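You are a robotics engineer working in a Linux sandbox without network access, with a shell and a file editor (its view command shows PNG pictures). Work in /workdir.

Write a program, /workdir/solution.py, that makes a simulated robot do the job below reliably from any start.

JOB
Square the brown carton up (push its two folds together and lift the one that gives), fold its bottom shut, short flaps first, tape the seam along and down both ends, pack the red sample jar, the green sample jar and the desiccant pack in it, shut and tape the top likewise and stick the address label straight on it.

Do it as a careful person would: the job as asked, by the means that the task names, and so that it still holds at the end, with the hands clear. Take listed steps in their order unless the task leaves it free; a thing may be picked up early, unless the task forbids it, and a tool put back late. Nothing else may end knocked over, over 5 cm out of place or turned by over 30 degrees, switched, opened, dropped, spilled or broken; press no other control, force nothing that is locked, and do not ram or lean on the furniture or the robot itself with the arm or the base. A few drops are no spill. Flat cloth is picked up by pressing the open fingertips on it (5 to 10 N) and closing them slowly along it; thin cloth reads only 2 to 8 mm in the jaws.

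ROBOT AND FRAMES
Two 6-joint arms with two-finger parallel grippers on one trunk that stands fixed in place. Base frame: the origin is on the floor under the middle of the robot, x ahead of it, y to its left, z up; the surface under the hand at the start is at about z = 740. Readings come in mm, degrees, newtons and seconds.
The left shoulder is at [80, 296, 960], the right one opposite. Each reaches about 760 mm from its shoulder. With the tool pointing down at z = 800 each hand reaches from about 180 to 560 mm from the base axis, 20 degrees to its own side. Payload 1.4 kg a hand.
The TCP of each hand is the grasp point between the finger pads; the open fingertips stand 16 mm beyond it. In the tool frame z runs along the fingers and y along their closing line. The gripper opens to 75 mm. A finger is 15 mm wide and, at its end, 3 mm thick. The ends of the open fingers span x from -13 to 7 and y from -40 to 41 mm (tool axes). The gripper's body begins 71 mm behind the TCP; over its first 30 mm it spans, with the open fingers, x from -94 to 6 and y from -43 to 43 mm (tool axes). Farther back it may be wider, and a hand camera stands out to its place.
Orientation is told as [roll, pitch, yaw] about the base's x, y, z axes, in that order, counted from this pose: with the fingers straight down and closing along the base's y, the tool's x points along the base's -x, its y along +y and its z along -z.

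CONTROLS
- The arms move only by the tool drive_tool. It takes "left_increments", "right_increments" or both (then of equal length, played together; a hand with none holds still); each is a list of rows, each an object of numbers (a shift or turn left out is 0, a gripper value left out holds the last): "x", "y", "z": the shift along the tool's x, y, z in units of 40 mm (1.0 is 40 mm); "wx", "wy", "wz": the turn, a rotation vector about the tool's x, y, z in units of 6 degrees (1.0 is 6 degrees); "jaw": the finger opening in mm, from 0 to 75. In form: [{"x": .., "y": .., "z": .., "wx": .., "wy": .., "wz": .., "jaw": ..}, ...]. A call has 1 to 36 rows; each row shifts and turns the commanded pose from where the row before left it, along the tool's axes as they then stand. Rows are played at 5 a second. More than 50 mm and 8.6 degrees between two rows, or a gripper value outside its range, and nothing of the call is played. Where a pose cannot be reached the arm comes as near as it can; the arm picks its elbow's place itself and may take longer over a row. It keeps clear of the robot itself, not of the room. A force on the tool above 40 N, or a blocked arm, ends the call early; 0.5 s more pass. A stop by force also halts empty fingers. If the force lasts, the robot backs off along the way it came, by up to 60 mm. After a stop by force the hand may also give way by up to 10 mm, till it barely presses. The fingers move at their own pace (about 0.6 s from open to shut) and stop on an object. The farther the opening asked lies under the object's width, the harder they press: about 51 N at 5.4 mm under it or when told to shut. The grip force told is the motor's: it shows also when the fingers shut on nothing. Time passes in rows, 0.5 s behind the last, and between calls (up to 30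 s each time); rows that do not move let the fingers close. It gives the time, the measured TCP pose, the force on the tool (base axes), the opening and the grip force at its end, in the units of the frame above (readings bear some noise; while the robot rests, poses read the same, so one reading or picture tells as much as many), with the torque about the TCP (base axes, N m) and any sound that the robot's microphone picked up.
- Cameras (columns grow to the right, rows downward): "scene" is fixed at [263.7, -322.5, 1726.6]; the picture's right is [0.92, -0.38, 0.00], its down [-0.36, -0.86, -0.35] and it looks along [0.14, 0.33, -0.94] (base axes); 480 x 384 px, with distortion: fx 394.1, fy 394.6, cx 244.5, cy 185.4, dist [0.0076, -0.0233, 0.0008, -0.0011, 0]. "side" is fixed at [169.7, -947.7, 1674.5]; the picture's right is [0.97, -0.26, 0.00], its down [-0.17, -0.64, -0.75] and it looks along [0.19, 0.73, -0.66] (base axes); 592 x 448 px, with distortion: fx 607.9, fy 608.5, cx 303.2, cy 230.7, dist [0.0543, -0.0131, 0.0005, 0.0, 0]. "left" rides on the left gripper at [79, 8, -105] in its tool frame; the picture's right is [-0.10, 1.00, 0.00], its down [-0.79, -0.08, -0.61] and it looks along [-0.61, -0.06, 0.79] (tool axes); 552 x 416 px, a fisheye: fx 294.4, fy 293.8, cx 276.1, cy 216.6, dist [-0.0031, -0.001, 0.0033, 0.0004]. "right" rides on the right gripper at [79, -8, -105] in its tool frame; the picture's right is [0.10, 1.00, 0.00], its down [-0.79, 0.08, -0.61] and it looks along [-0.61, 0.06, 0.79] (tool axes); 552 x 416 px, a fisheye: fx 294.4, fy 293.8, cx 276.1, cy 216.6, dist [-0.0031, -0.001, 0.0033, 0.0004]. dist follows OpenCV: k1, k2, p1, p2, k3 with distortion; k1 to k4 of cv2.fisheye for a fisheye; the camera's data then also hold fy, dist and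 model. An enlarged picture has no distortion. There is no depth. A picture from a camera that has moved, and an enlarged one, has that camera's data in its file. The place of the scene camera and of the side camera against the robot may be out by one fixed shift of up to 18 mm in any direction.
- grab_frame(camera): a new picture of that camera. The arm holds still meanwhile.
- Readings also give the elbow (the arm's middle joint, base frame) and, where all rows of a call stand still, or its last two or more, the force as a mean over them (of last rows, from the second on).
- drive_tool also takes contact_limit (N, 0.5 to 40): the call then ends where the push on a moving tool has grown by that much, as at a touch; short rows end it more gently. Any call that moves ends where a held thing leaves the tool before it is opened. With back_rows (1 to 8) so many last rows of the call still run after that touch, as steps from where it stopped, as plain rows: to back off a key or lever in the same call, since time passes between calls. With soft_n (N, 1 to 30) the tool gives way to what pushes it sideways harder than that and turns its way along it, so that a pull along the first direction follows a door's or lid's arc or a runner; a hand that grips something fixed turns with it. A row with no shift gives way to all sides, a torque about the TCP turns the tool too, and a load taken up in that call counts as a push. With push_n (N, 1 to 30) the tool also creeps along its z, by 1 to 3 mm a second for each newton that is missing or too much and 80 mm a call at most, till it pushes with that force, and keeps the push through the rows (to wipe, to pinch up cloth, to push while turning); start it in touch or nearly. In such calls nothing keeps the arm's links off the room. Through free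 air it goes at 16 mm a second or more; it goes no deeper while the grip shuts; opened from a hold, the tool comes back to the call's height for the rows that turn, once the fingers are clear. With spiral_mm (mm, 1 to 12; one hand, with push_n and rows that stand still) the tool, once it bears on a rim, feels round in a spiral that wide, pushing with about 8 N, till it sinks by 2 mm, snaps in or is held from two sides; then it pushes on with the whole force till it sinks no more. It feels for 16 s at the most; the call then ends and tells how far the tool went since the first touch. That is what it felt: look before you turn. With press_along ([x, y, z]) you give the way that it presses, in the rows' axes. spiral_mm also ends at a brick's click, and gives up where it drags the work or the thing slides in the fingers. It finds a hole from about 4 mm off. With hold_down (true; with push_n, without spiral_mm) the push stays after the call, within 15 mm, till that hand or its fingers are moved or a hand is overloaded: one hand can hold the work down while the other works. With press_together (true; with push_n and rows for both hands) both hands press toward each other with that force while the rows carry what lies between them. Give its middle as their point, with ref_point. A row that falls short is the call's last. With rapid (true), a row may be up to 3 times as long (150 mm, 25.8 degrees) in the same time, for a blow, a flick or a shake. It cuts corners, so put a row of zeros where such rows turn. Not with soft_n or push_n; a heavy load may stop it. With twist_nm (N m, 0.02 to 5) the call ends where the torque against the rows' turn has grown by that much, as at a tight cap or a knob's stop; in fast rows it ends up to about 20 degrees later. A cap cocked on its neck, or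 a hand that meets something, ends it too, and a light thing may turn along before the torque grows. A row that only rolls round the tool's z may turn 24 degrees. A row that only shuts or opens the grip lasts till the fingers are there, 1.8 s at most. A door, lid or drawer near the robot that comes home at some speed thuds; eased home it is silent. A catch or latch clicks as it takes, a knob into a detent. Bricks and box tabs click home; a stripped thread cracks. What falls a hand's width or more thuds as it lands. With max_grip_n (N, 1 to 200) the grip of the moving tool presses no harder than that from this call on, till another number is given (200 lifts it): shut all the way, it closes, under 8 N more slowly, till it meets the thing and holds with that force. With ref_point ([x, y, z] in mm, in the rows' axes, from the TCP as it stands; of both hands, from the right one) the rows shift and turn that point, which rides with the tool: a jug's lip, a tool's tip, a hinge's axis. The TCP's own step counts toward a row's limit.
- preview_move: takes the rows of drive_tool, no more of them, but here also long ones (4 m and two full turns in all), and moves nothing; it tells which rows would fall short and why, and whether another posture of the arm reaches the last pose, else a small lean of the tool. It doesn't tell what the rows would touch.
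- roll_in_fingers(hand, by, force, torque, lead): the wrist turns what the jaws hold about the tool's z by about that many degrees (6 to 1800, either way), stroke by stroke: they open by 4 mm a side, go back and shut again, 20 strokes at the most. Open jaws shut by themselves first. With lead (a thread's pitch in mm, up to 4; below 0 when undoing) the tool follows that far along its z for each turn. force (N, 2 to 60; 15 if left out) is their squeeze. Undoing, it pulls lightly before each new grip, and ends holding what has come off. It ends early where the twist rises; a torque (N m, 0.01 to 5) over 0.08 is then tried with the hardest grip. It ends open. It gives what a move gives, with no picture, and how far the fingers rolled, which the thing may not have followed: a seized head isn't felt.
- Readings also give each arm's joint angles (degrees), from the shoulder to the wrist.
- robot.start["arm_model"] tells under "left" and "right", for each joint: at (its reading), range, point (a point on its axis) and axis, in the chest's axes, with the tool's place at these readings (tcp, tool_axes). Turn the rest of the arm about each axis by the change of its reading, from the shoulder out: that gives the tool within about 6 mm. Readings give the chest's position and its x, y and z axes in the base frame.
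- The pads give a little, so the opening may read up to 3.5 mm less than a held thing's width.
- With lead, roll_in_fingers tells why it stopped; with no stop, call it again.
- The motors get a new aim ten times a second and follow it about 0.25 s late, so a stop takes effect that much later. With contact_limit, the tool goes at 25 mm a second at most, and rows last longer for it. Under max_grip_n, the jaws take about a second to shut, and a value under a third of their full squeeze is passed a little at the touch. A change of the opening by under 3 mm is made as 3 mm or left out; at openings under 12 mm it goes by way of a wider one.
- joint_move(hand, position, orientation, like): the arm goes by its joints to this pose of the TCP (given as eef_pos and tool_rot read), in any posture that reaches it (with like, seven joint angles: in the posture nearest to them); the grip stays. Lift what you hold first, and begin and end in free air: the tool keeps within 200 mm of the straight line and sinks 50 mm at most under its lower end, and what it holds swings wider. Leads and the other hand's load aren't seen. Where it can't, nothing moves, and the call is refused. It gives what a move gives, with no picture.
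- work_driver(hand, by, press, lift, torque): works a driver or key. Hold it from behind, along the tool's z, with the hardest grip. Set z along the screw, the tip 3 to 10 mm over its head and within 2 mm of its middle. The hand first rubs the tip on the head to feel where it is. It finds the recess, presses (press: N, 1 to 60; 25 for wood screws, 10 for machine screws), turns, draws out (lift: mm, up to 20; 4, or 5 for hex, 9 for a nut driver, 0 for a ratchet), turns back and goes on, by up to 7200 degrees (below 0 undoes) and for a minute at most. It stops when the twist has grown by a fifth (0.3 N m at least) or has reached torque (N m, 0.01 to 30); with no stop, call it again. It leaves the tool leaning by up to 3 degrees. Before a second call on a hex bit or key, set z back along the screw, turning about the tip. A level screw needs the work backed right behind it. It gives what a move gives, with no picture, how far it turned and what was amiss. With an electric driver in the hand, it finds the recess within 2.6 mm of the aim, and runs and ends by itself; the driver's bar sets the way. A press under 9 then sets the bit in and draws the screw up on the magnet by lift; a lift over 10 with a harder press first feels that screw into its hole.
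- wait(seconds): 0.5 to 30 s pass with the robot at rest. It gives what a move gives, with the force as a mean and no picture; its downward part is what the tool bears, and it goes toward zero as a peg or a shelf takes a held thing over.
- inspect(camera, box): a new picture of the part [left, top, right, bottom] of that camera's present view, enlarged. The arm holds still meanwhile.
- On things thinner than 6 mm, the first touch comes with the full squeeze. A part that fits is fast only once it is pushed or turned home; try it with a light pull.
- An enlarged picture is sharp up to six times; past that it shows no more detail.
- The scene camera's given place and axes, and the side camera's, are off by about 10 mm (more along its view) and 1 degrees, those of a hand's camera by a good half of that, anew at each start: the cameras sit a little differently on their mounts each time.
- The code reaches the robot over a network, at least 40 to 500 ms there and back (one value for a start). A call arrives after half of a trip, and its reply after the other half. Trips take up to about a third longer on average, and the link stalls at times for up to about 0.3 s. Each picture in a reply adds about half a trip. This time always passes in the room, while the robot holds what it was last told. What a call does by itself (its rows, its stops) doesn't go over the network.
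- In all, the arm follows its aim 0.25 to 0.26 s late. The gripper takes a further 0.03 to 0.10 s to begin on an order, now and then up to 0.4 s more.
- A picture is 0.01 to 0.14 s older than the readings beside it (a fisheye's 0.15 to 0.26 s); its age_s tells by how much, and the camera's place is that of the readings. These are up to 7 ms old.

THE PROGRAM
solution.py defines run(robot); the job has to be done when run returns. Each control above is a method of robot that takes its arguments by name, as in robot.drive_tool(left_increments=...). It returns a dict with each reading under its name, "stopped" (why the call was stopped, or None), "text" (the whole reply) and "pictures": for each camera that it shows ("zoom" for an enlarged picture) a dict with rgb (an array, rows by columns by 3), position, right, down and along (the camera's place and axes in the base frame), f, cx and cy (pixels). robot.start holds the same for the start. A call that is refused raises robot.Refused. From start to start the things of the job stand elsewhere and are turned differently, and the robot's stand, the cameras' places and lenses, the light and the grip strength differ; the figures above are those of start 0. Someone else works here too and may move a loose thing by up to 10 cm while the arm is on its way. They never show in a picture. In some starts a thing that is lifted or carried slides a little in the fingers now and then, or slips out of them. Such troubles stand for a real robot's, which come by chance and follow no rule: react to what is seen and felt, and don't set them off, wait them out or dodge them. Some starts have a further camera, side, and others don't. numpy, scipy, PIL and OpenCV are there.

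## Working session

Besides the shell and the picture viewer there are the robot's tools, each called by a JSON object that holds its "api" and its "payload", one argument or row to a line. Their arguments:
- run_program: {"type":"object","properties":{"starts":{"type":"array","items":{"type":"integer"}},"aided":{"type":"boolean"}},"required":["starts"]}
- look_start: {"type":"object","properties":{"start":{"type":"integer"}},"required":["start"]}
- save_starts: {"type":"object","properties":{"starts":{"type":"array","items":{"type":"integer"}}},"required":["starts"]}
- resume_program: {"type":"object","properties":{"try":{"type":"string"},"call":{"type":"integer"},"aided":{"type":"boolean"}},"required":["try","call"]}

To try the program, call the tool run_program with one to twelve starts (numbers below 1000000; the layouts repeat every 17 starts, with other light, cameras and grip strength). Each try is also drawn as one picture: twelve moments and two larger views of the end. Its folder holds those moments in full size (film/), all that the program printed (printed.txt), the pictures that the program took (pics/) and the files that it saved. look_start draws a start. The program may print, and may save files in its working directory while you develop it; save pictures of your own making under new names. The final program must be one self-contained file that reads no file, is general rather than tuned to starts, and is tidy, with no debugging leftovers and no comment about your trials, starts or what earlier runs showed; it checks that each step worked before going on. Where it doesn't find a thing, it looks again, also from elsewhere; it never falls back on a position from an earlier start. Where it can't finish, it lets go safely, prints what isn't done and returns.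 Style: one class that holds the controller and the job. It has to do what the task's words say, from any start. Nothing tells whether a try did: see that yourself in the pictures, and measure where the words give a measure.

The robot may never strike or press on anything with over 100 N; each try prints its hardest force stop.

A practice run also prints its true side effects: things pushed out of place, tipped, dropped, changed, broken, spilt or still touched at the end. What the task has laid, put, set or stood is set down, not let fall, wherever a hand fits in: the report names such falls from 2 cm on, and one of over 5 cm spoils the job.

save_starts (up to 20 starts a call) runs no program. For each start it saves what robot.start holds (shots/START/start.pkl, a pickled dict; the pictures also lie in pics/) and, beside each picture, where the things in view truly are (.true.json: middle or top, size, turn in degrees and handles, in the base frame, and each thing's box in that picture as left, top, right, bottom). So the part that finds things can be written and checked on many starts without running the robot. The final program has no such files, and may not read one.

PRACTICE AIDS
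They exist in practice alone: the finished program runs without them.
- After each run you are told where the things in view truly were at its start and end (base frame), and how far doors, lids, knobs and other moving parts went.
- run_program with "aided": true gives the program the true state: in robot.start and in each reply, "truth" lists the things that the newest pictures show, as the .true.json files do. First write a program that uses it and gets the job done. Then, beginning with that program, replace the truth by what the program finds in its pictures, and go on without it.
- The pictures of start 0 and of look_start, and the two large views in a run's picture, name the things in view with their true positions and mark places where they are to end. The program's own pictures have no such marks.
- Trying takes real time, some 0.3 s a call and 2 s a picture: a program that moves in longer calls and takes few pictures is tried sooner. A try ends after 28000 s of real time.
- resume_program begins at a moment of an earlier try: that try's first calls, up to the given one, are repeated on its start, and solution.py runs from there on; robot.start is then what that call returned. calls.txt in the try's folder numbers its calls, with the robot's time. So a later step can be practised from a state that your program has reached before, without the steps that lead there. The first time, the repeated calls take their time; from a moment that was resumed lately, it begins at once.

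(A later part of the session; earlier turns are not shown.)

```bash
cd /workdir; cat src/a_head.py src/b_arm.py
```

```text
"""Erect, pack, tape and label a carton with two soft-jointed arms.

Lengths are in mm, angles in degrees, forces in N, all in the base frame.  A waypoint is
(position, axes, wrench): where the tool is to stand and what it is to exert there.  The joints
are springs, so a wrench is made by commanding them past the waypoint.  A set of boxes is
(centres, axes, half sizes).
"""
import warnings
from functools import partial
from itertools import combinations, product

import cv2
import numpy as np
from scipy.ndimage import map_coordinates
from scipy.sparse.csgraph import dijkstra
from scipy.spatial.distance import cdist
from scipy.spatial.transform import Rotation

LEFT, RIGHT = HANDS = ('left', 'right')
LYING, INVERTED, ON_END, UPRIGHT = 'lying', 'inverted', 'on end', 'upright'
HINGE = {INVERTED: 181.5, ON_END: 150, UPRIGHT: 104.4}
GOODS = 'red', 'green', 'pack'
TAPING = -35
SLOTS = {'red': (TAPING, 72, 45), 'green': (TAPING, 15, 10), 'pack': (90, 62, 30)}
HOME = np.array([455., -130])
OTHER = {LEFT: RIGHT, RIGHT: LEFT}
SIDE = {LEFT: 1, RIGHT: -1}
SHOULDER = {hand: np.array([60, 300. * SIDE[hand], 960]) for hand in HANDS}
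JOINT_LOW = np.array([-148., -88, 2, -88, 2, -118])
JOINT_HIGH = np.array([173., 118, 175, 88, 178, 118])
STIFFNESS = np.array([80., 80, 80, 10, 10, 10])
FLEX = .085
SAG = np.array([0, 2.5, -1, 5.5, 1.5, 0]) / 1000
DOWN = np.diag([-1., 1, -1])
EX, EY, EZ = np.eye(3)
TIP, OUTER = np.array([-3., 0, 16]), np.array([-3., -37.5, 16])
PARKED = {LEFT: np.array([-25., -4, 106, 66, 34, -79]), RIGHT: np.array([-33., -39, 104, 70, 36, 61])}
BALL = 42
STAND = (np.array([(35., 0, 660), (-55, 0, 1000), (-55, 0, 1600)]), np.array([np.eye(3)] * 3),
         np.array([(125., 450, 200), (35, 35, 400), (130, 170, 250)]))
TABLE = 740.
CARD = 3.4
LENS = np.array([79., 0, -105])
CORNERS = np.array(list(product((-1, 1), repeat=3)))


def require(condition, otherwise):
    if not condition:
        raise RuntimeError(otherwise)


def vec(*values):
    return np.array(values, float)


def cs(angle):
    return np.cos(np.radians(angle)), np.sin(np.radians(angle))


def rx(angle):
    c, s = cs(angle)
    return np.array([[1, 0, 0], [0, c, -s], [0, s, c]])


def ry(angle):
    c, s = cs(angle)
    return np.array([[c, 0, s], [0, 1, 0], [-s, 0, c]])


def rz(angle):
    c, s = cs(angle)
    return np.array([[c, -s, 0], [s, c, 0], [0, 0, 1]])


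def turned(rotvec):
    return Rotation.from_rotvec(np.radians(rotvec)).as_matrix()


def rotvec(axes):
    return np.degrees(Rotation.from_matrix(axes).as_rotvec())


def norm(v):
    return np.linalg.norm(v, axis=-1)


def wrap(angle, period=360):
    return (angle + period / 2) % period - period / 2


def aim(heading, pitch, roll=0):
    """Tool axes that point along a heading, pitched up from straight down."""
    return rz(heading) @ ry(-pitch) @ DOWN @ rz(roll)


def way(point, axes, force=(0, 0, 0), at=TIP, torque=(0, 0, 0)):
    """Waypoint that puts the tool's point `at` on `point` and exerts `force` there."""
    arm = axes @ at
    return point - arm, axes, np.r_[force, np.cross(arm / 1000, force) + torque]


def spot(place, point):
    """A point given in the frame of a place (x, y, heading) on the table."""
    return vec(*place[:2], TABLE) + np.asarray(point) @ rz(place[2]).T


def moved(place, x, y, turn=0):
    return vec(*spot(place, (x, y, 0))[:2], place[2] + turn)


def local(place, point, axes, force=(0, 0, 0), at=TIP, torque=(0, 0, 0)):
    """A waypoint given in the frame of a place."""
    turn = rz(place[2])
    return way(spot(place, point), turn @ axes, turn @ force, at, turn @ torque)


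def shifted(waypoint, shift):
    return (waypoint[0] + shift, *waypoint[1:])


def both(*moments):
    """Each hand's path from a series of moments, which give each hand a waypoint."""
    return {hand: [moment[hand] for moment in moments] for hand in moments[0]}


def box(centre, heading, half):
    return vec(centre), rz(heading)[None], vec(half)


def joined(sets):
    return tuple(map(np.concatenate, zip(*sets)))


def corners(boxes):
    return boxes[0][:, None] + (CORNERS * boxes[2][:, None]) @ boxes[1].transpose(0, 2, 1)


def drum(x, y, radius, low, high):
    return np.array([(x + radius * cs(a)[0], y + radius * cs(a)[1], z) for a in range(0, 360, 12) for z in (low, high)])


def forward(hand, q):
    """Tool position and axes, and the joints' places and axes."""
    g = -SIDE[hand]
    base = rz(g * q[0])
    shoulder = SHOULDER[hand] + base[:, 0] * 20
    elbow = shoulder + base @ ry(q[1]) @ (0, 0, 264)
    wrist = elbow + base @ ry(q[1] + q[2]) @ (-60, 0, 245)
    bent = base @ ry(q[1] + q[2] + q[3])
    neck = wrist + bent[:, 2] * 74
    axes = bent @ rx(g * (q[4] - 90)) @ rz(g * q[5])
    places = np.array([SHOULDER[hand], shoulder, elbow, wrist, neck, neck])
    pins = np.array([g * EZ, base[:, 1], base[:, 1], base[:, 1], g * bent[:, 0], g * axes[:, 2]])
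    return neck + axes @ (44, 0, 166.3), axes, places, pins


def inverse(hand, position, axes):
    """Joint angles for a tool pose, and how many mm of reach are left."""
    g = -SIDE[hand]
    neck = position - axes @ (44, 0, 166.3) - SHOULDER[hand]
    heading = np.degrees(np.arctan2(neck[1], neck[0]))
    local = rz(-heading) @ axes
    pitch = (np.degrees(np.arctan2(local[0, 2], local[2, 2])) + 60) % 360 - 60
    sway = -np.degrees(np.arcsin(np.clip(local[1, 2], -1, 1)))
    rest = (ry(pitch) @ rx(sway)).T @ local
    out, up = np.hypot(*neck[:2]) - 20 - 74 * cs(pitch)[1], neck[2] - 74 * cs(pitch)[0]
    span, fore = np.hypot(out, up), np.hypot(245, 60)
    bend = np.arccos(np.clip((span ** 2 - 264 ** 2 - fore ** 2) / (2 * 264 * fore), -1, 1))
    lift = np.degrees(np.arctan2(out, up) - np.arctan2(fore * np.sin(bend), 264 + fore * np.cos(bend)))
    elbow = np.degrees(bend + np.arctan2(60, 245))
    roll = np.degrees(np.arctan2(rest[1, 0], rest[0, 0]))
    return vec(g * heading, lift, elbow, pitch - lift - elbow, 90 + g * sway, g * roll), 264 + fore - span


def yielding(hand, q, wrench=np.zeros(6)):
    """Degrees by which the links sag under the hand's weight, and by which the joints give under a wrench."""
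    position, axes, places, pins = forward(hand, q)
    levers = np.cross(pins, position - places)
    sag = -SAG * (levers - np.cross(pins, axes @ (36, 0, 100)))[:, 2]
    return sag, np.degrees((levers @ wrench[:3] / 1000 + pins @ wrench[3:]) / STIFFNESS) * (1 + FLEX)


def panels(centre, axes, shear, flaps):
    """The carton's twelve boards.  Its x runs along the seam and its z along the tube;
    flaps[end][wall] counts the walls at -y, +x, +y, -x, and end 1 is at +z."""
    slant = vec(-cs(shear)[0], cs(shear)[1], 0) * 80
    corners = [-115 * EX - slant, 115 * EX - slant, 115 * EX + slant, -115 * EX + slant]
    boards = []
    for k in range(4):
        a, b = corners[k], corners[(k + 1) % 4]
        length, middle, rise = norm(b - a), (a + b) / 2, (50.5, 47)[k % 2]
        along = (b - a) / length
        out = vec(along[1], -along[0], 0)
        boards.append((middle + out * CARD / 2, np.c_[along, out, EZ], (length / 2, CARD / 2, rise)))
        for end, z in enumerate((-EZ, EZ)):
            c, s = cs(flaps[end][k])
            free, face = z * c - out * s, out * c + z * s
            boards.append((middle + z * rise + free * 40 + face * CARD / 2, np.c_[along, face, free],
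                           (length / 2 - 3, CARD / 2, 40)))
    centres, frames, halves = map(np.array, zip(*boards))
    return centre + centres @ axes.T, axes @ frames, halves


def distance(points, boxes):
    """Signed distance from each point to the nearest box."""
    over = abs((points[None] - boxes[0][:, None]) @ boxes[1]) - boxes[2][:, None]
    return (norm(np.maximum(over, 0)) + np.minimum(over.max(2), 0)).min(0)


def off_line(points, a, b):
    """Least distance of the points from a line segment."""
    share = np.clip((points - a) @ (b - a) / ((b - a) @ (b - a)), 0, 1)
    return norm(points - a - share[:, None] * (b - a)).min()


def cast(boxes, eye, rays):
    """How many ray lengths from the eye each ray meets its first box, and which."""
    origin = np.einsum('bi,bij->bj', eye - boxes[0], boxes[1])[:, None]
    local = rays @ boxes[1] + 1e-12
    a, b = (-boxes[2][:, None] - origin) / local, (boxes[2][:, None] - origin) / local
    enter, leave = np.minimum(a, b).max(2), np.maximum(a, b).min(2)
    hits = np.where((enter <= leave) & (enter > 0), enter, np.inf)
    return hits.min(0), hits.argmin(0)


def project(camera, points):
    local = (points - camera['position']) @ camera['axes']
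    k = camera.get('dist', np.zeros(5))
    if camera.get('model') == 'fisheye':
        radius = np.maximum(norm(local[..., :2]), 1e-9)
        t = np.arctan2(radius, local[..., 2])
        flat = local[..., :2] * (t * np.polyval([*k[::-1], 1], t * t) / radius)[..., None]
    else:
        flat = np.clip(local[..., :2] / np.maximum(local[..., 2:], 1), -1.5, 1.5)
        x, y = flat[..., 0], flat[..., 1]
        r2 = x * x + y * y
        skew = np.stack([2 * k[2] * x * y + k[3] * (r2 + 2 * x * x), k[2] * (r2 + 2 * y * y) + 2 * k[3] * x * y], -1)
        flat = flat * np.polyval([k[4], k[1], k[0], 1], r2)[..., None] + skew
    return flat * (camera['f'], camera.get('fy', camera['f'])) + (camera['cx'], camera['cy'])


def sample(image, pixels):
    return map_coordinates(image, [pixels[..., 1], pixels[..., 0]], order=1, cval=np.nan)


def ramp(value, low, high):
    return np.clip((value - low) / (high - low), 0, 1)


def climb(score, x, steps, rounds=5):
    """Pattern search for the highest score."""
    x = vec(*x)
    best = score(x)
    for level in range(rounds):
        for _ in range(8):
            before = best
            for step in np.diag(steps) / 2 ** level:
                for trial in (x + step, x - step):
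                    value = score(trial)
                    if value > best:
                        x, best = trial, value
                        break
            if best == before:
                break
    return x, best


ROLLER, BALANCE = vec(235.5, -32.5, 0), vec(115, 10, 0)
FORWARD, REVERSED = (np.zeros(3), ry(-25) @ DOWN), (35 * EX, rz(180) @ ry(22) @ DOWN)
GUN = np.r_[drum(128, 26.5, 54, -29, 29), drum(235.5, -32.5, 12, -29, 29)[::5],
            [(x, y, z) for x, y in ((-60, 0), (100, -30), (160, -40), (200, -45), (225, -5)) for z in (-20, 20)]]
ROLL = [(hue, drum(128, 26.5, radius, z, z)) for hue, radius, z in (('orange', 53, 53), ('dark', 37, 54), ('blue', 35.2, 54.5))]
SOLIDS = {'red': [('red', drum(0, 0, 25, 0, 40))], 'green': [('green', drum(0, 0, 25, 0, 40))],
          'gun': [('blue', CORNERS * (62, 11, 14) + (3, -2, 29)), *ROLL]}
class Packer:
    """The arm controller, the vision and the job."""

    def __init__(self, robot):
        self.robot = robot
        self.reading = robot.start
        self.given = {name: {k: v for k, v in picture.items() if k != 'rgb'} | {'size': picture['rgb'].shape[1::-1]}
                      for name, picture in robot.start['pictures'].items()}
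        self.offset = {hand: np.zeros(6) for hand in HANDS}
        self.base = {hand: (SHOULDER[hand], np.eye(3)) for hand in HANDS}
        self.mount = {name: np.zeros(6) for name in (*HANDS, 'scene')}
        self.jaw = {hand: robot.start[hand + '_grip_width'] for hand in HANDS}
        self.load = {hand: np.zeros((0, 3)) for hand in HANDS}
        self.things = {'anything': box((500, 0, TABLE), 0, (400, 700, 80)),
                       'wall': box((400, 700, 1000), 0, (600, 130, 600))}
        self.place, self.packed, self.shut, self.grasp = {}, [], set(), None
        self.stance, self.carton, self.rival = LYING, None, None
        self.clouds = {}
        self.random = np.random.default_rng(0)
        self.command, self.target = {}, {}
        self.resync()

    # ---- readings and motion

    def joints(self, hand):
        return np.delete(vec(*self.reading[hand + '_joint angles']), 2)

    def pose(self, hand, q=None):
        """Where the tool truly stands at these joint readings, or now."""
        if q is None:
            q = self.joints(hand) + FLEX * (self.joints(hand) - self.command[hand])
        q = q + self.offset[hand]
        position, axes = forward(hand, q + yielding(hand, q)[0])[:2]
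        origin, tilt = self.base[hand]
        return origin + tilt @ (position - SHOULDER[hand]), tilt @ axes

    def point(self, hand, at=TIP):
        position, axes = self.pose(hand)
        return position + axes @ at

    def width(self, hand):
        return self.reading[hand + '_grip_width']

    def miss(self, hand):
        """How far the fingertips are from their waypoint."""
        return norm(self.point(hand) - self.target[hand][0] - self.target[hand][1] @ TIP)

    def resync(self):
        """After a stop the commanded pose of both hands is the measured one."""
        for hand in HANDS:
            self.command[hand] = self.joints(hand)
            self.target[hand] = (*self.pose(hand), np.zeros(6))

    def solve(self, hand, waypoint):
        """Joint command for a waypoint, and its margin to the arm's limits."""
        position, axes, wrench = waypoint
        origin, tilt = self.base[hand]
        q, spare = inverse(hand, SHOULDER[hand] + (position - origin) @ tilt, tilt.T @ axes)
        sag, give = yielding(hand, q, wrench)
        q = q - sag - self.offset[hand]
        both = np.array([q, q + give])
        return q + give, min((both - JOINT_LOW).min(), (JOINT_HIGH - both).min(), both[:, 2].min() - 20, spare)

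    def drive(self, **arguments):
        self.reading = self.robot.drive_tool(**arguments)
        if self.reading['stopped'] or 'out of reach' in self.reading['text']:
            self.resync()
            raise RuntimeError(self.reading['stopped'] or 'a move fell short')

    def play(self, paths, jaw=None):
        """Play equally long lists of joint commands."""
        jaw = jaw if isinstance(jaw, dict) else dict.fromkeys(paths, jaw)
        for first in range(0, len(next(iter(paths.values()))), 36):
            arguments = {}
            for hand, path in paths.items():
                poses = [forward(hand, q)[:2] for q in (self.command[hand], *path[first:first + 36])]
                rows = [dict(zip(('x', 'y', 'z', 'wx', 'wy', 'wz'),
                                 np.r_[(b[0] - a[0]) @ a[1] / 40, rotvec(a[1].T @ b[1]) / 6].tolist()))
                        for a, b in zip(poses, poses[1:])]
                if jaw.get(hand) is not None:
                    self.jaw[hand] = rows[0]['jaw'] = float(jaw[hand])
                arguments[hand + '_increments'] = rows
                self.command[hand] = path[first:first + 36][-1]
            self.drive(**arguments)

    @staticmethod
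    def rows_between(hand, q0, q1, step, turn):
        a, b = forward(hand, q0), forward(hand, q1)
        return max(norm(b[0] - a[0]) / step, norm(rotvec(a[1].T @ b[1])) / turn)

    def move(self, paths, step=15, turn=6, hold=0, jaw=None):
        """Take the hands together through their waypoints along straight lines."""
        paths = {hand: path if isinstance(path, list) else [path] for hand, path in paths.items()}
        commands = {hand: [] for hand in paths}
        for leg in zip(*paths.values()):
            ends = {hand: (self.target[hand], end) for hand, end in zip(paths, leg)}
            count = 1 + int(max(max(norm(b[0] - a[0]) / step, norm(rotvec(a[1].T @ b[1])) / turn,
                                    self.rows_between(hand, self.solve(hand, a)[0], self.solve(hand, b)[0], 2 * step, 6))
                                for hand, (a, b) in ends.items()))
            for hand, (a, b) in ends.items():
                swing = rotvec(a[1].T @ b[1])
                for f in np.arange(1, count + 1) / count:
                    q, margin = self.solve(hand, (a[0] + (b[0] - a[0]) * f, a[1] @ turned(swing * f),
                                                  a[2] + (b[2] - a[2]) * f))
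                    if margin < 0:
                        self.resync_targets()
                        raise RuntimeError(f'the {hand} hand cannot reach {b[0].round()}')
                    commands[hand].append(q)
                self.target[hand] = b
        self.play({hand: path + path[-1:] * hold for hand, path in commands.items()}, jaw)

    def resync_targets(self):
        for hand in HANDS:
            self.target[hand] = (*self.pose(hand, self.command[hand]), np.zeros(6))

    def nudge(self, hand, shift, **options):
        """Move by a shift, and stop pushing."""
        self.move({hand: (self.target[hand][0] + shift, self.target[hand][1], np.zeros(6))}, **options)

    def grip(self, hand, opening, **options):
        self.jaw[hand] = opening
        self.drive(**{hand + '_increments': [{'jaw': float(opening)}] * 2}, **options)

    def pinch_card(self, hand):
        self.grip(hand, 0)
        require(1.5 < self.width(hand) < 8, 'the flap is not in the fingers')

    # ---- clearance and routes

    def cloud(self, opening):
        """Points on the hand's surface, in the tool frame."""
        opening = 5 * round(opening / 5)
        if opening not in self.clouds:
            points = []
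            for z in (16, 6, -6, -18, -32, -45, -58):
                heel = np.interp(-z, [-16, 8, 27, 38, 45], [-8, -33, -57, -79, -100])
                half = opening / 2 + np.interp(-z, [-16, 4, 25, 60], [3, 7, 25, 25])
                points += [(x, y, z) for x in np.linspace(heel, 2, 2 + int(-heel / 22))
                           for y in {half, -half, opening / 2, -opening / 2}]
            points += [(x, y, z) for x in np.linspace(-94, 6, 6) for y in np.linspace(-48, 48, 5) for z in (-71, -101)]
            points += [(33 * cs(a)[0] - 44, 33 * cs(a)[1], z) for z in (-120, -145, -170) for a in range(0, 360, 45)]
            points += [(x, y, z) for x in (65, 95) for y in (-22, 22) for z in (-95, -125)]
            points += [(79 - 100 * f, 0, -115 - 20 * f) for f in np.linspace(0, 1, 6)]
            self.clouds[opening] = np.array(points)
        return self.clouds[opening]

    def body(self, hand, waypoint=None, q=None, opening=None):
        """Points on the hand, on its load and along the arm, and the hand's clearance to its own arm."""
        if q is None:
            q = self.joints(hand) if waypoint is None else self.solve(hand, (*waypoint[:2], np.zeros(6)))[0]
        position, axes = self.pose(hand, q)
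        places = forward(hand, q + self.offset[hand])[2]
        cloud, load = (position + points @ axes.T
                       for points in (self.cloud(self.jaw[hand] if opening is None else opening), self.load[hand]))
        arm = [places[k] + (places[k + 1] - places[k]) * i / n for k, n in ((1, 5), (2, 6), (3, 2)) for i in range(n)]
        points = np.r_[cloud, load]
        own = min(off_line(points, places[0] - 100 * EZ, places[0]) - 65, off_line(points, *places[1:3]) - 45)
        return cloud, load, np.array([*arm, places[4]]), own

    @staticmethod
    def apart(a, b):
        """Clearance between two bodies, less the margins that the robot itself insists on."""
        parts = product(zip(a, (7, -5, 66)), zip(b, (7, -5, 66)))
        return min(cdist(u, v).min(initial=np.inf) - r - s for (u, r), (v, s) in parts)

    @staticmethod
    def gaps(body, things):
        """Clearance of a body to the table, to the robot itself and to each thing."""
        points, radii = np.r_[body[:3]], np.repeat([0, 0, BALL], [len(part) for part in body[:3]])
        gaps = [(distance(points, thing) - radii).min() for thing in (STAND, *things)]
        return vec((points[:, 2] - radii).min() - TABLE, min(body[3], gaps[0]), *gaps[1:])

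    def route(self, hand, goal, margin=25):
        """Joint waypoints of a free path; near its ends it may be as tight as they are."""
        other = joined(self.body(OTHER[hand], q=q)[:3] for q in (None, self.command[OTHER[hand]]))
        start, weight = self.command[hand], vec(8, 8, 6, 4, 3, 2)

        def gaps(q):
            body = self.body(hand, q=q)
            return np.r_[self.gaps(body, self.things.values()), self.apart(body, other)]

        def free(q):
            lengths = norm((q - [start, goal]) * weight)
            if lengths.min() > 25 and ((q < JOINT_LOW + 2).any() or (q > JOINT_HIGH - 2).any() or q[2] < 20):
                return False
            return (gaps(q) >= np.minimum(margin, (ends - 3 + .1 * lengths[:, None]).min(0))).all()

        def clear(path):
            for a, b in zip(path, path[1:]):
                count = int(norm((b - a) * weight) / 20) + 1
                if not all(free(a + (b - a) * (i + 1) / count) for i in self.random.permutation(count)):
                    return False
            return True

        ends = np.array([gaps(start), gaps(goal)])
        if clear([start, goal]):
            return [start, goal]
        best, shortest = None, np.inf
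        for k in range(2500):
            spread = self.random.uniform(30, 150 + k / 3) / weight / 2
            shares = ([self.random.random()], [.1, .9], [0, .5, 1])[k % 3 if k > 300 else k % 2]
            path = [start, *[start + (goal - start) * f + self.random.normal(size=6) * spread for f in shares], goal]
            length = norm(np.diff(path, axis=0) * weight).sum()
            if length < shortest and all(map(free, path[1:-1])) and clear(path):
                best, shortest = path, length
            if best and k > 120:
                return best
        raise RuntimeError(f'no free way for the {hand} hand')

    def transit(self, hand, waypoint, jaw=None, step=40):
        """Go through free air to a waypoint."""
        goal, margin = self.solve(hand, waypoint)
        if margin < 0:
            raise RuntimeError(f'the {hand} hand cannot reach {waypoint[0].round()}')
        if jaw is not None:
            self.jaw[hand] = max(jaw, self.jaw[hand])
        path, commands = self.route(hand, goal), []
        for a, b in zip(path, path[1:]):
            probe = np.linspace(a, b, 13)
            count = 1 + int(12 * max(self.rows_between(hand, u, v, step, 8) for u, v in zip(probe, probe[1:])))
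            commands += [*np.linspace(a, b, count + 1)[1:], b]
        self.target[hand] = waypoint
        self.play({hand: commands}, jaw)

    def room(self, paths, without=('carton',), opening=None, enough=-np.inf):
        """The least reach margin, in degrees, or half clearance along the hands' waypoints."""
        least = min(self.solve(hand, waypoint)[1] for hand, path in paths.items() for waypoint in path)
        things = [boxes for name, boxes in self.things.items() if name not in without]
        for moment in zip(*paths.values()):
            if least < enough:
                break
            bodies = [self.body(hand, waypoint, opening=opening) for hand, waypoint in zip(paths, moment)]
            for body in bodies:
                gaps = self.gaps(body, things)
                least = min(least, gaps[1:].min() / 2, gaps[0] + 18)
            if len(bodies) == 2:
                least = min(least, self.apart(*bodies) / 2)
        return least

    def best(self, options, plan, good=8, least=0, **settings):
        """The first of the options whose plan has room enough, else the one with the most, else None."""
        best = None
        for option in options:
            room = self.room(plan(option), enough=least, **settings)
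            if room > least:
                best, least = option, room
            if least >= good:
                break
        return best

    def choose(self, options, plan, **settings):
        option = self.best(options, plan, **settings)
        require(option is not None, 'no posture fits')
        return option

    def park(self, *hands):
        """Take the hands aside, to where their cameras watch the carton."""
        for hand in hands or sorted(HANDS, key=lambda hand: -self.point(hand)[2]):
            if norm(self.command[hand] - PARKED[hand]) > 1:
                self.transit(hand, (*self.pose(hand, PARKED[hand]), np.zeros(6)))

    def approach(self, waypoints, jaw):
        """Bring the hands up to the carton, and make sure that it is still in its place."""
        for hand, waypoint in waypoints.items():
            self.transit(hand, waypoint, jaw[hand] if isinstance(jaw, dict) else jaw)
        self.glance(*waypoints)

    def anchor(self, hand):
        """Make the robot's own commanded pose equal to ours."""
        position, axes = forward(hand, self.command[hand])[:2]
        angles = Rotation.from_matrix(axes @ DOWN).as_euler('xyz', degrees=True)
        self.reading = self.robot.joint_move(hand=hand, position=position.tolist(), orientation=angles.tolist(),
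                                             like=np.insert(self.command[hand], 2, 0).tolist())
```

```bash
cd /workdir; cat src/c_see.py
```

```text
    # ---- cameras

    def shoot(self, name, centre=None, radius=0):
        """A new picture as log brightness and two log colour ratios; enlarged about a point if given."""
        if centre is None:
            reply = self.robot.grab_frame(camera=name)
        else:
            camera = self.view(self.given[name] | {'name': name})
            middle, size = project(camera, centre), vec(*camera['size'])
            half = np.minimum(radius * camera['f'] / norm(centre - camera['position']) * size / size[1], size / 2)
            middle = np.clip(middle, half, size - half)
            reply = self.robot.inspect(camera=name, box=np.r_[middle - half, middle + half].round().astype(int).tolist())
        picture = reply['pictures'][name if centre is None else 'zoom']
        return self.develop(picture, name, self.joints(name) if name in HANDS else None)

    @staticmethod
    def develop(picture, name, joints):
        red, green, blue = np.log(cv2.GaussianBlur(picture['rgb'].astype(np.float32), (0, 0), .7) + 4).transpose(2, 0, 1)
        light, warm, green = (red + green + blue) / 3, red - blue, green - (red + blue) / 2
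        grey = (abs(warm) < .3) & (abs(green) < .2) & (light > np.percentile(light, 40))
        light, warm, green = (image - np.median(image[grey]) for image in (light, warm, green))
        hues = {'card': ramp(warm, .25, .45) * ramp(warm, 1.05, .85) * ramp(green, -.2, -.1),
                'orange': ramp(warm, .85, 1.1) * ramp(green, -.25, -.1),
                'red': ramp(warm, .5, .8) * ramp(green, -.15, -.3),
                'green': ramp(green, .15, .3),
                'blue': ramp(warm, -.3, -.55) * ramp(light, -1.4, -1.1),
                'dark': ramp(light, -1.1, -1.4)}
        bare = ramp(abs(warm), .45, .25) * ramp(abs(green), .25, .15) * ramp(light, -.85, -.6)
        return picture | {'name': name, 'joints': joints, 'light': light, 'warm': warm, 'hues': hues,
                          'evidence': np.array([0 * bare] + [hue - bare for hue in hues.values()], np.float32)}

    def view(self, picture):
        """The picture with its camera where the calibration says that it truly is."""
        name, position = picture['name'], vec(*picture['position'])
        axes = np.c_[picture['right'], picture['down'], picture['along']]
        if name in HANDS:
            read, true = forward(name, picture['joints']), self.pose(name, picture['joints'])
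            turn = true[1] @ read[1].T
            position, axes = true[0] + turn @ (position - read[0]), turn @ axes
        mount = self.mount[name]
        return picture | {'position': position + axes @ mount[:3], 'axes': axes @ turned(mount[3:])}

    @staticmethod
    def rim(boxes, spacing):
        """Points along the boards' long edges: board, place and direction in the board's frame."""
        index, places, directions = [], [], []
        for i, half in enumerate(boxes[2]):
            for axis in (0, 2):
                count = int(2 * half[axis] / spacing)
                for face, end in ((1, 1), (1, -1), (-1, 1), (-1, -1)):
                    place = np.full((count, 3), float(end))
                    place[:, axis], place[:, 1] = (np.arange(count) + .5) / count * 2 - 1, face
                    index.append(np.full(count, i))
                    places.append(place * half)
                    directions.append(np.tile(np.eye(3)[axis], (count, 1)))
        return map(np.concatenate, (index, places, directions))

    @staticmethod
    def spots(boxes, index, places):
        return boxes[0][index] + np.einsum('nij,nj->ni', boxes[1][index], places)

    def outline(self, camera, boxes, spacing=10):
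        """Points of the boards' silhouette, their pixels and their outward normals."""
        index, places, directions = self.rim(boxes, spacing)
        points = self.spots(boxes, index, places)
        directions = np.einsum('nij,nj->ni', boxes[1][index], directions)
        rays = points - camera['position']
        out = np.cross(rays / norm(rays)[:, None], directions)
        keep = (norm(out) > .25) & (rays @ camera['axes'][:, 2] > .3 * norm(rays))
        out *= (np.sign((out * (points - boxes[0][index])).sum(1)) / np.maximum(norm(out), 1e-6))[:, None]
        for beyond in (.3, 4):
            keep &= np.isinf(cast(boxes, camera['position'], rays + out * beyond)[0])
        pixels = project(camera, points)
        normals = (project(camera, points + directions) - pixels)[:, ::-1] * (1, -1)
        normals *= (np.sign((normals * (project(camera, points + out) - pixels)).sum(1)) / (norm(normals) + 1e-9))[:, None]
        return index[keep], places[keep], pixels[keep], normals[keep]

    @staticmethod
    def border(camera, pixels, normals, reach):
        """How far along each normal card gives way to grey; nan where it does not."""
        t = np.arange(-reach - 5, reach + 5.1, .5)
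        lines = pixels[:, None] + normals[:, None] * t[:, None]
        warm, light = sample(camera['warm'], lines), sample(camera['light'], lines)
        inside = warm[(warm > .35) & (warm < 1)]
        if len(inside) < 20:
            return np.full(len(pixels), np.nan)
        warm = warm / np.median(inside)
        lit = light > np.nanpercentile(light[:, -6:], 70) - .85
        k = np.arange(9, len(t) - 10)
        edge = ((warm[:, k] > .5) & (warm[:, k + 1] <= .5) & (abs(warm[:, k - 8] - 1.1) < .45) & (warm[:, k + 9] < .33)
                & lit[:, k + 6] & lit[:, k + 9])
        i, j = np.arange(len(pixels)), k[np.where(edge, abs(t[k]), np.inf).argmin(1)]
        return np.where(edge.any(1), t[j] + .5 * (warm[i, j] - .5) / (warm[i, j] - warm[i, j + 1] + 1e-9), np.nan)

    def track(self, scene, prior, sigma, reaches=(30, 16, 8, 4, 3)):
        """Fit x so that the silhouettes of scene(x), a list of (camera, boxes), lie on the pictures'
        edges.  Returns x and for each picture the share of its silhouette that agrees."""
        x, sigma = vec(*prior), vec(*sigma)

        def misses(x):
            return [((project(camera, self.spots(boxes, index, places)) - pixels) * normals).sum(1)
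                    for (camera, boxes), (index, places, pixels, normals) in zip(scene(x), matches)]

        for reach in reaches:
            matches, counts = [], []
            for camera, boxes in scene(x):
                index, places, pixels, normals = self.outline(camera, boxes)
                shift = self.border(camera, pixels, normals, reach)
                found = np.isfinite(shift)
                matches.append([a[found] for a in (index, places, pixels + normals * shift[:, None], normals)])
                counts.append(max(len(found), 1))
            miss = np.concatenate(misses(x))
            slope = np.array([np.concatenate(misses(x + .01 * e)) - miss for e in np.diag(sigma)]).T / .01
            change = np.zeros(len(x))
            for scale in np.geomspace(reach, max(reach / 5, .8), 6):
                weight = (1 + ((miss + slope @ change) / scale) ** 2) ** -2 / max(scale, 1.5) ** 2
                change = -np.linalg.solve(slope.T @ (slope * weight[:, None]) + np.eye(len(x)),
                                          slope.T @ (weight * miss) + (x - prior) / sigma)
            x = x + change * sigma
        return x, vec(*[(abs(miss) < 2).sum() / count for miss, count in zip(misses(x), counts)])

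    @staticmethod
    def overlap(camera, solids):
        """How many pixels of their own hue, less those of bare table, some convex solids cover.
        Each solid is (hue, corner points)."""
        canvas = np.zeros(camera['light'].shape, np.uint8)
        for hue, points in sorted(solids, key=lambda solid: -norm(solid[1].mean(0) - camera['position'])):
            hull = cv2.convexHull((project(camera, points) * 16).astype(np.int32))
            cv2.fillConvexPoly(canvas, hull, 1 + list(camera['hues']).index(hue), shift=4)
        return sum(cv2.sumElems(cv2.copyTo(camera['evidence'][k + 1], (canvas == k + 1).view(np.uint8)))[0]
                   for k, hue in enumerate(camera['hues']) if hue in dict(solids))

    @staticmethod
    def overhead(camera, centre, half, height, scale):
        """The picture's hues redrawn on a level plane, with x down the rows and y along the columns."""
        x, y = (centre[k] + scale * np.arange(-int(half[k] / scale), int(half[k] / scale) + 1) for k in (0, 1))
        points = np.stack(np.broadcast_arrays(x[:, None], y[None], height), -1)
        pixels = project(camera, points)
        light, warm = sample(camera['light'], pixels), sample(camera['warm'], pixels)
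        grey = (abs(warm) < .15) & (light > -.7)
        light = light - (np.median(light[grey]) if grey.any() else 0)
        hues = {name: sample(image, pixels) for name, image in camera['hues'].items()}
        hues['white'] = ramp(light, .08, .22) * ramp(abs(warm), .4, .25)
        hues['grey'] = ramp(light, -.45, -.7) * ramp(warm, .4, .25)
        return points, {name: np.nan_to_num(image).astype(np.float32) for name, image in hues.items()}

    def match(self, camera, centre, half, height, parts, headings, scale=1.5, without=()):
        """Best place and heading of a flat template, and its score of at most 1.  Each part is
        (colour, weight, x, y, half length, half width); a half width of None makes a disc."""
        points, colours = self.overhead(camera, centre, half, height, scale)
        for boxes in without:
            hidden = np.isfinite(cast(boxes, camera['position'], points.reshape(-1, 3) - camera['position'])[0])
            colours = {name: image * ~hidden.reshape(image.shape) for name, image in colours.items()}
        size = int(max(np.hypot(abs(p[2]) + p[4], abs(p[3]) + (p[5] or p[4])) for p in parts) / scale) + 1
        u, v = np.mgrid[-size:size + 1, -size:size + 1] * scale

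        def score(heading):
            c, s = cs(heading)
            kernels = {part[0]: 0 for part in parts}
            for colour, weight, x, y, length, width in parts:
                a, b = c * u + s * v - x, c * v - s * u - y
                depth = length - np.hypot(a, b) if width is None else np.minimum(length - abs(a), width - abs(b))
                kernels[colour] += weight * ramp(depth, -scale / 2, scale / 2).astype(np.float32)
            total = sum(cv2.filter2D(colours[name], -1, kernel, borderType=cv2.BORDER_CONSTANT)
                        for name, kernel in kernels.items())
            total = cv2.GaussianBlur(total, (0, 0), 1.5) / sum(np.maximum(k, 0).sum() for k in kernels.values())
            return total.max(), heading, points[np.unravel_index(total.argmax(), total.shape)][:2]

        best = max(map(score, headings), key=lambda result: result[0])
        if len(headings) > 1:
            step = headings[1] - headings[0]
            best = max(map(score, best[1] + step * np.linspace(-.8, .8, 9)), key=lambda result: result[0])
        return vec(*best[2], best[1]), best[0]

    # ---- finding things

    def boards(self, state):
        """The carton at (x, y, heading, shear, four flap angles).  Lying, it rests on its front wall with
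        its top toward the heading, and the flaps are the bottom's; standing, the seam runs along the
        heading, and the flaps are the upper ones."""
        x, y, heading, shear, *flaps = (*state, 2, 0, 0, 0, 0) if len(state) == 3 else state
        if self.stance == LYING:
            centre, axes = vec(x, y, TABLE + CARD + 80 * cs(shear)[1]), rz(heading) @ np.c_[EY, EZ, EX]
            return panels(centre, axes, shear, (flaps, [0] * 4))
        if self.stance == ON_END:
            return panels(vec(x, y, TABLE + 118.4), rz(heading) @ ry(90), shear, ([0] * 4, [90] * 4))
        under = [90 * (self.stance == UPRIGHT)] * 4
        return panels(vec(x, y, TABLE + HINGE[self.stance] - 50.5), rz(heading), shear, (under, flaps))

    def cover(self, cameras, state):
        solids = [('card', points) for points in corners(self.boards(state))]
        return sum(self.overlap(camera, solids) for camera in cameras)

    def hunt(self, cameras, state):
        """The state with the place that fits best, should the carton have been shifted."""
        def score(place):
            stray = norm((place - state[:3]) * (1, 1, 2))
            return self.cover(cameras, np.r_[place, state[3:]]) * (1 - .02 * stray / (stray + 50))

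        fits = [climb(score, state[:3] + (0, 0, turn), (40, 40, 16), 4) for turn in (0, 50, -50)]
        return np.r_[max(fits, key=lambda fit: fit[1])[0], state[3:]]

    def expect(self, place=None, shear=None, flaps=None):
        """Change what is believed of the carton."""
        for part, value in ((slice(0, 3), place), (3, shear), (slice(4, 8), flaps)):
            if value is not None:
                self.carton[part] = value
        self.things['carton'] = self.boards(self.carton)

    def contrast(self, cameras, state, k):
        """How well the free edge of one flap lies on edges in the pictures."""
        boards = self.boards(state)
        centre, axes, half = (part[3 * k + 2 - (self.stance == LYING)] for part in boards)
        points = centre + (np.c_[np.linspace(-.92, .92, 24), np.zeros(24), np.ones(24)] * half) @ axes.T
        total = 0
        for camera in cameras:
            rays = points - camera['position']
            out = np.cross(rays, axes[:, 0])
            out *= (np.sign(out @ axes[:, 2]) / norm(out))[:, None]
            pixels = project(camera, points + out * vec(-5, -3, 0, 3, 5)[:, None, None])
            light, warm = sample(camera['light'], pixels), sample(camera['warm'], pixels)
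            step = sum(abs(image[:2].mean(0) - image[3:].mean(0)) for image in (light, warm / 2))
            flutes = abs(np.gradient(light[2])) - abs(np.gradient(light[0])) / 2 - abs(np.gradient(light[4])) / 2
            value = (np.minimum(step, .3) + np.clip(2 * flutes, 0, .3)) * ramp(warm[:3].max(0), .2, .4)
            seen = (cast(boards, camera['position'], rays)[0] > 1 - 7 / norm(rays)) & np.isfinite(value)
            total += np.where(seen, value, .1).mean()
        return total

    def fit_flaps(self, cameras, state, angles):
        """The state with each flap at the angle that fits the pictures best."""
        for k in (0, 2, 1, 3):
            trials = np.tile(state, (len(angles), 1))
            trials[:, 4 + k] = angles
            state = max(trials, key=lambda x: self.contrast(cameras, x, k) - abs(x - state).sum() / 600)
        return state

    def measure(self, cameras):
        """Fit the carton's stance, place, shear and flaps to some pictures; returns the shares that agree."""
        guesses = []
        for self.stance, state in filter(None, (self.rival, (self.stance, self.carton))):
            state = self.hunt(cameras[:1], state)
            guesses.append((self.cover(cameras, state), self.stance, state))
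        _, self.stance, state = max(guesses, key=lambda guess: guess[0])
        steps, flaps = vec(12, 12, 6, 24), state[4:]
        state = np.r_[climb(lambda x: self.cover(cameras, np.r_[x, flaps]), state[:4], steps, 4)[0], flaps]

        def scene(x):
            boards = self.boards(x[:8])
            return [(camera | {'axes': camera['axes'] @ turned([*slip, 0])}, boards)
                    for camera, slip in zip(cameras, x[8:].reshape(3, 2))]

        x, sigma = np.r_[state, np.zeros(6)], [8, 8, 4, 5] + [3] * 4 + [.03, .03] + [.15] * 4
        for reaches in ((10, 6, 3), (5, 3)):
            x = self.track(scene, np.r_[x[:8], np.zeros(6)], sigma, reaches)[0]
            if self.stance in self.shut:
                x[4:8] = 90
            elif abs(x[3] - 90) < 45:
                x[:8] = self.fit_flaps([camera for camera, boards in scene(x)], x[:8], np.arange(-20, 121, 2.5))
        x, shares = self.track(scene, x, sigma, (3,))
        require(shares.max() > .4 and shares.mean() > .3, 'the carton is not seen as expected')
        self.carton, self.rival = x[:8], None
        self.expect()
        return shares

    def locate(self):
        """Look at the carton with the scene camera and both hands."""
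        self.park()
        pictures = [self.shoot('scene', spot(self.carton, (0, 0, 80)), 310), *map(self.shoot, HANDS)]
        self.measure([self.view(picture) for picture in pictures])

    def glance(self, *hands):
        """Make sure, from the waiting hands, that the carton has not been moved."""
        found = self.hunt([self.view(self.shoot(hand)) for hand in hands], self.carton)
        if norm((found - self.carton)[:3] * (1, 1, 2)) > 22:
            self.expect(found[:3])
            raise RuntimeError('the carton has been moved')

    def search_flat(self, camera):
        """Rough place of the flat carton; its two slots tell which way round it lies."""
        parts = [('card', 2, 0, 0, 130, 195), ('card', -1, 0, 0, 150, 215)]
        place, score = self.match(camera, (480, -150), (380, 480), TABLE + 8, parts, range(-90, 90, 5), 4)
        if score < .5:
            raise RuntimeError('the flat carton is not in view')
        place = self.track(lambda x: [(camera, self.boards(x))], place, (20, 20, 5), (12, 6, 3))[0]

        def slot(side):
            lines = np.array([[(x, 35 * side + y, 0) for y in (-12, 0, 12)] for x in (-120, -100, -80, 80, 100, 120)])
            light = sample(camera['light'], project(camera, vec(*place[:2], TABLE + 8) + lines @ rz(place[2]).T))
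            return np.nanmean(light @ (1, -2, 1))

        return vec(*place[:2], wrap(place[2] + 180 * (slot(-1) > slot(1))))

    def vantage_points(self, hand, place, count):
        """Widely differing postures from which a hand's camera sees the flat carton."""
        centre, found = vec(*place[:2], TABLE), []
        other = self.body(OTHER[hand])
        corners = centre + np.array([(x, y, 0) for x in (-130, 130) for y in (-195, 195)]) @ rz(place[2]).T
        for _ in range(20000):
            heading, pitch, roll, away, nod = self.random.uniform((0, 0, 0, 330, 5), (360, 55, 360, 470, 18))
            lens = aim(heading, pitch, roll)
            eye = centre - lens[:, 2] * away
            lens = lens @ ry(-nod)
            seen = (corners - eye) @ lens
            if (abs(np.degrees(np.arctan2(seen[:, :2], seen[:, 2:]))) > (38, 48)).any():
                continue
            waypoint = way(eye, lens @ ry(37.7), at=LENS)
            q, margin = self.solve(hand, waypoint)
            if margin > 8:
                body = self.body(hand, q=q, opening=0)
                if min(*self.gaps(body, self.things.values()), self.apart(body, other)) > 40:
                    found.append((q, waypoint))
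            if len(found) == 150:
                break
        chosen = found[:1]
        while len(chosen) < count:
            chosen.append(max(found, key=lambda a: min(norm(a[0] - b[0]) for b in chosen)))
        return [waypoint for q, waypoint in sorted(chosen, key=lambda a: a[0][5])]

    def adjust(self, pictures, place):
        """Fit joint offsets, camera mounts and the flat carton's place to the pictures."""
        def scene(x):
            self.offset = {LEFT: x[3:9], RIGHT: x[9:15]}
            self.mount = {LEFT: x[15:21], RIGHT: x[21:27], 'scene': x[27:33]}
            self.base = {hand: (SHOULDER[hand] + x[33:36] * SIDE[hand] + x[36] * EZ, turned([*x[37:], 0]))
                         for hand in HANDS}
            boxes = self.boards(x[:3])
            return [(self.view(picture), boxes) for picture in pictures]

        sigma = [30, 30, 3] + [1, 1, 1, 3, 3, 3] * 2 + [4, 4, 5, .5, .5, .5] * 2 + [14, 14, 18, 1, 1, 1, 4, 2, 2, 6, .5, 1]
        x, shares = self.track(scene, np.r_[place, np.zeros(36)], sigma, (60, 45, 30, 16, 8, 4, 3, 3))
        scene(x)
        self.resync_targets()
        return x[:3], shares

    def note_placard(self, flat):
        """The placard leans back somewhere behind the flat carton."""
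        foot = vec(max(655, flat[0] + 190), -105, TABLE)
        self.things['placard'] = (foot + ry(25) @ (100, 0, 170))[None], ry(25)[None], vec((100, 300, 200))

    def calibrate(self):
        """Find the readings' and the cameras' errors with the flat carton as the target."""
        for hand in (RIGHT, LEFT):
            self.park(hand)
            self.anchor(hand)
        for _ in range(3):
            place = self.search_flat(self.view(self.shoot('scene')))
            self.note_placard(place)
            pictures = []
            for hand in HANDS:
                for waypoint in self.vantage_points(hand, place, 7):
                    self.transit(hand, waypoint, jaw=0, step=45)
                    pictures.append(self.shoot(hand))
                self.park(hand)
                pictures.append(self.shoot(hand))
            pictures.append(self.shoot('scene', vec(*place[:2], TABLE), 290))
            place, shares = self.adjust(pictures, place)
            if np.sort(shares)[2] > .4 and shares[-1] > .5:
                self.carton = np.r_[place, 2, np.zeros(4)]
                return
        raise RuntimeError('the cameras could not be calibrated')

    def find(self, name, camera, near=None):
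        """Place (x, y, heading) of a jar, the desiccant pack, the label or the tape gun, or None."""
        jar = TABLE + 30, [(name, 1.5, 0, 0, 25, None), (name, -.5, 0, 0, 40, None)], [0], .45
        height, parts, headings, least = {
            'red': jar, 'green': jar,
            'pack': (TABLE + 22, [('white', 2, 0, 0, 45, 24), ('white', -1, 0, 0, 57, 36)], range(0, 180, 6), .45),
            'label': (TABLE + 75, [('white', 2, 0, 0, 57, 38), ('white', -1, 0, 0, 69, 50),
                                   ('grey', .5, 26, 0, 60, 59), ('grey', -.5, 0, 0, 57, 38)], range(-60, 60, 4), .45),
            'gun': (TABLE + 50, [('blue', 3, 2, 0, 62, 11), ('blue', 1, 129.5, 26.5, 33, None),
                                 ('orange', .5, 129.5, 26.5, 54, None), ('orange', -.5, 129.5, 26.5, 33, None)],
                    range(-60, 100, 4), .5)}[name]
        centre, half = ((480, -530), (330, 260)) if name == 'gun' else ((500, 130), (320, 330))
        if near is not None:
            centre, half = near[:2], (300, 300) if name == 'gun' else (170, 170)
        without = [self.things[key] for key in ('feeder', 'placard') if name == 'pack' and key in self.things]
        place, score = self.match(camera, centre, half, height, parts, headings, without=without)
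        if score < least:
            return None
        if name in SOLIDS:
            steps = (8, 8, 4 * (name == 'gun'))
            place = climb(lambda x: self.overlap(camera, [(hue, spot(x, p)) for hue, p in SOLIDS[name]]), place, steps)[0]
        return place

    @staticmethod
    def bounds(name, place):
        parts = {'label': [(26, 0, 59, 60, 37), (-45, 0, 14, 38, 38)], 'pack': [(0, 0, 45, 24, 12)],
                 'gun': [(94, -15, 155, 31, 30), (129.5, 26.5, 38, 54, 30), (129.5, 26.5, 54, 38, 30)]}
        return joined(box(spot(place, (x, y, half[2])), place[2], half)
                      for x, y, *half in parts.get(name, [(0, 0, 24, 24, 20)]))

    def note(self, name, place):
        """Remember where a thing is, also as an obstacle."""
        self.place[name] = place
        self.things['feeder' if name == 'label' else name] = self.bounds(name, place)

    def look_from_above(self, hand, point, height=290):
        """A picture from a hand's camera above a point on the table."""
        outward = np.degrees(np.arctan2(*(point - SHOULDER[hand])[1::-1]))
        options = [way(vec(*point[:2], TABLE + height) - rz(outward) @ (back, 0, 0), aim(outward, pitch), at=LENS)
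                   for pitch, back in ((-15, 30), (-8, 70), (0, 110), (10, 160), (20, 220), (25, 280), (30, 340))]
        self.transit(hand, self.choose(options, lambda option: {hand: [option]}, without=(), opening=75), jaw=75)
        return self.view(self.shoot(hand))

    def survey(self):
        """Find the label, the goods and the gun, from the scene camera and else from the hands."""
        missing = ['label', 'red', 'green', 'pack', 'gun']
        looks = [(None, None), (RIGHT, (480, -520)), (LEFT, (470, 170)), (LEFT, (400, 270)), (LEFT, (520, 60)),
                 (RIGHT, (400, -560)), (RIGHT, (550, -460))]
        for hand, point in looks:
            wanted = [name for name in missing if (name == 'gun') == (hand == RIGHT)]
            if wanted:
                camera = self.look_from_above(hand, vec(*point, TABLE), 350) if hand else self.view(self.shoot('scene', vec(490, 140, TABLE), 330))
                for name in wanted:
                    place = self.find(name, camera) if name != 'pack' or 'label' not in missing else None
                    if place is not None:
                        self.note(name, place)
                        missing.remove(name)
        if missing:
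            raise RuntimeError('not found: ' + ', '.join(missing))
        self.surveyed()

    def surveyed(self):
        """The table reaches at least as far as what stands on it."""
        del self.things['anything']
        self.expect()
        feet = np.concatenate([corners(self.things[name]).reshape(-1, 3) for name in (*GOODS, 'feeder', 'carton', 'gun')])
        self.near_edge = feet[:, 0].min() - 10
        self.choose_home()
```

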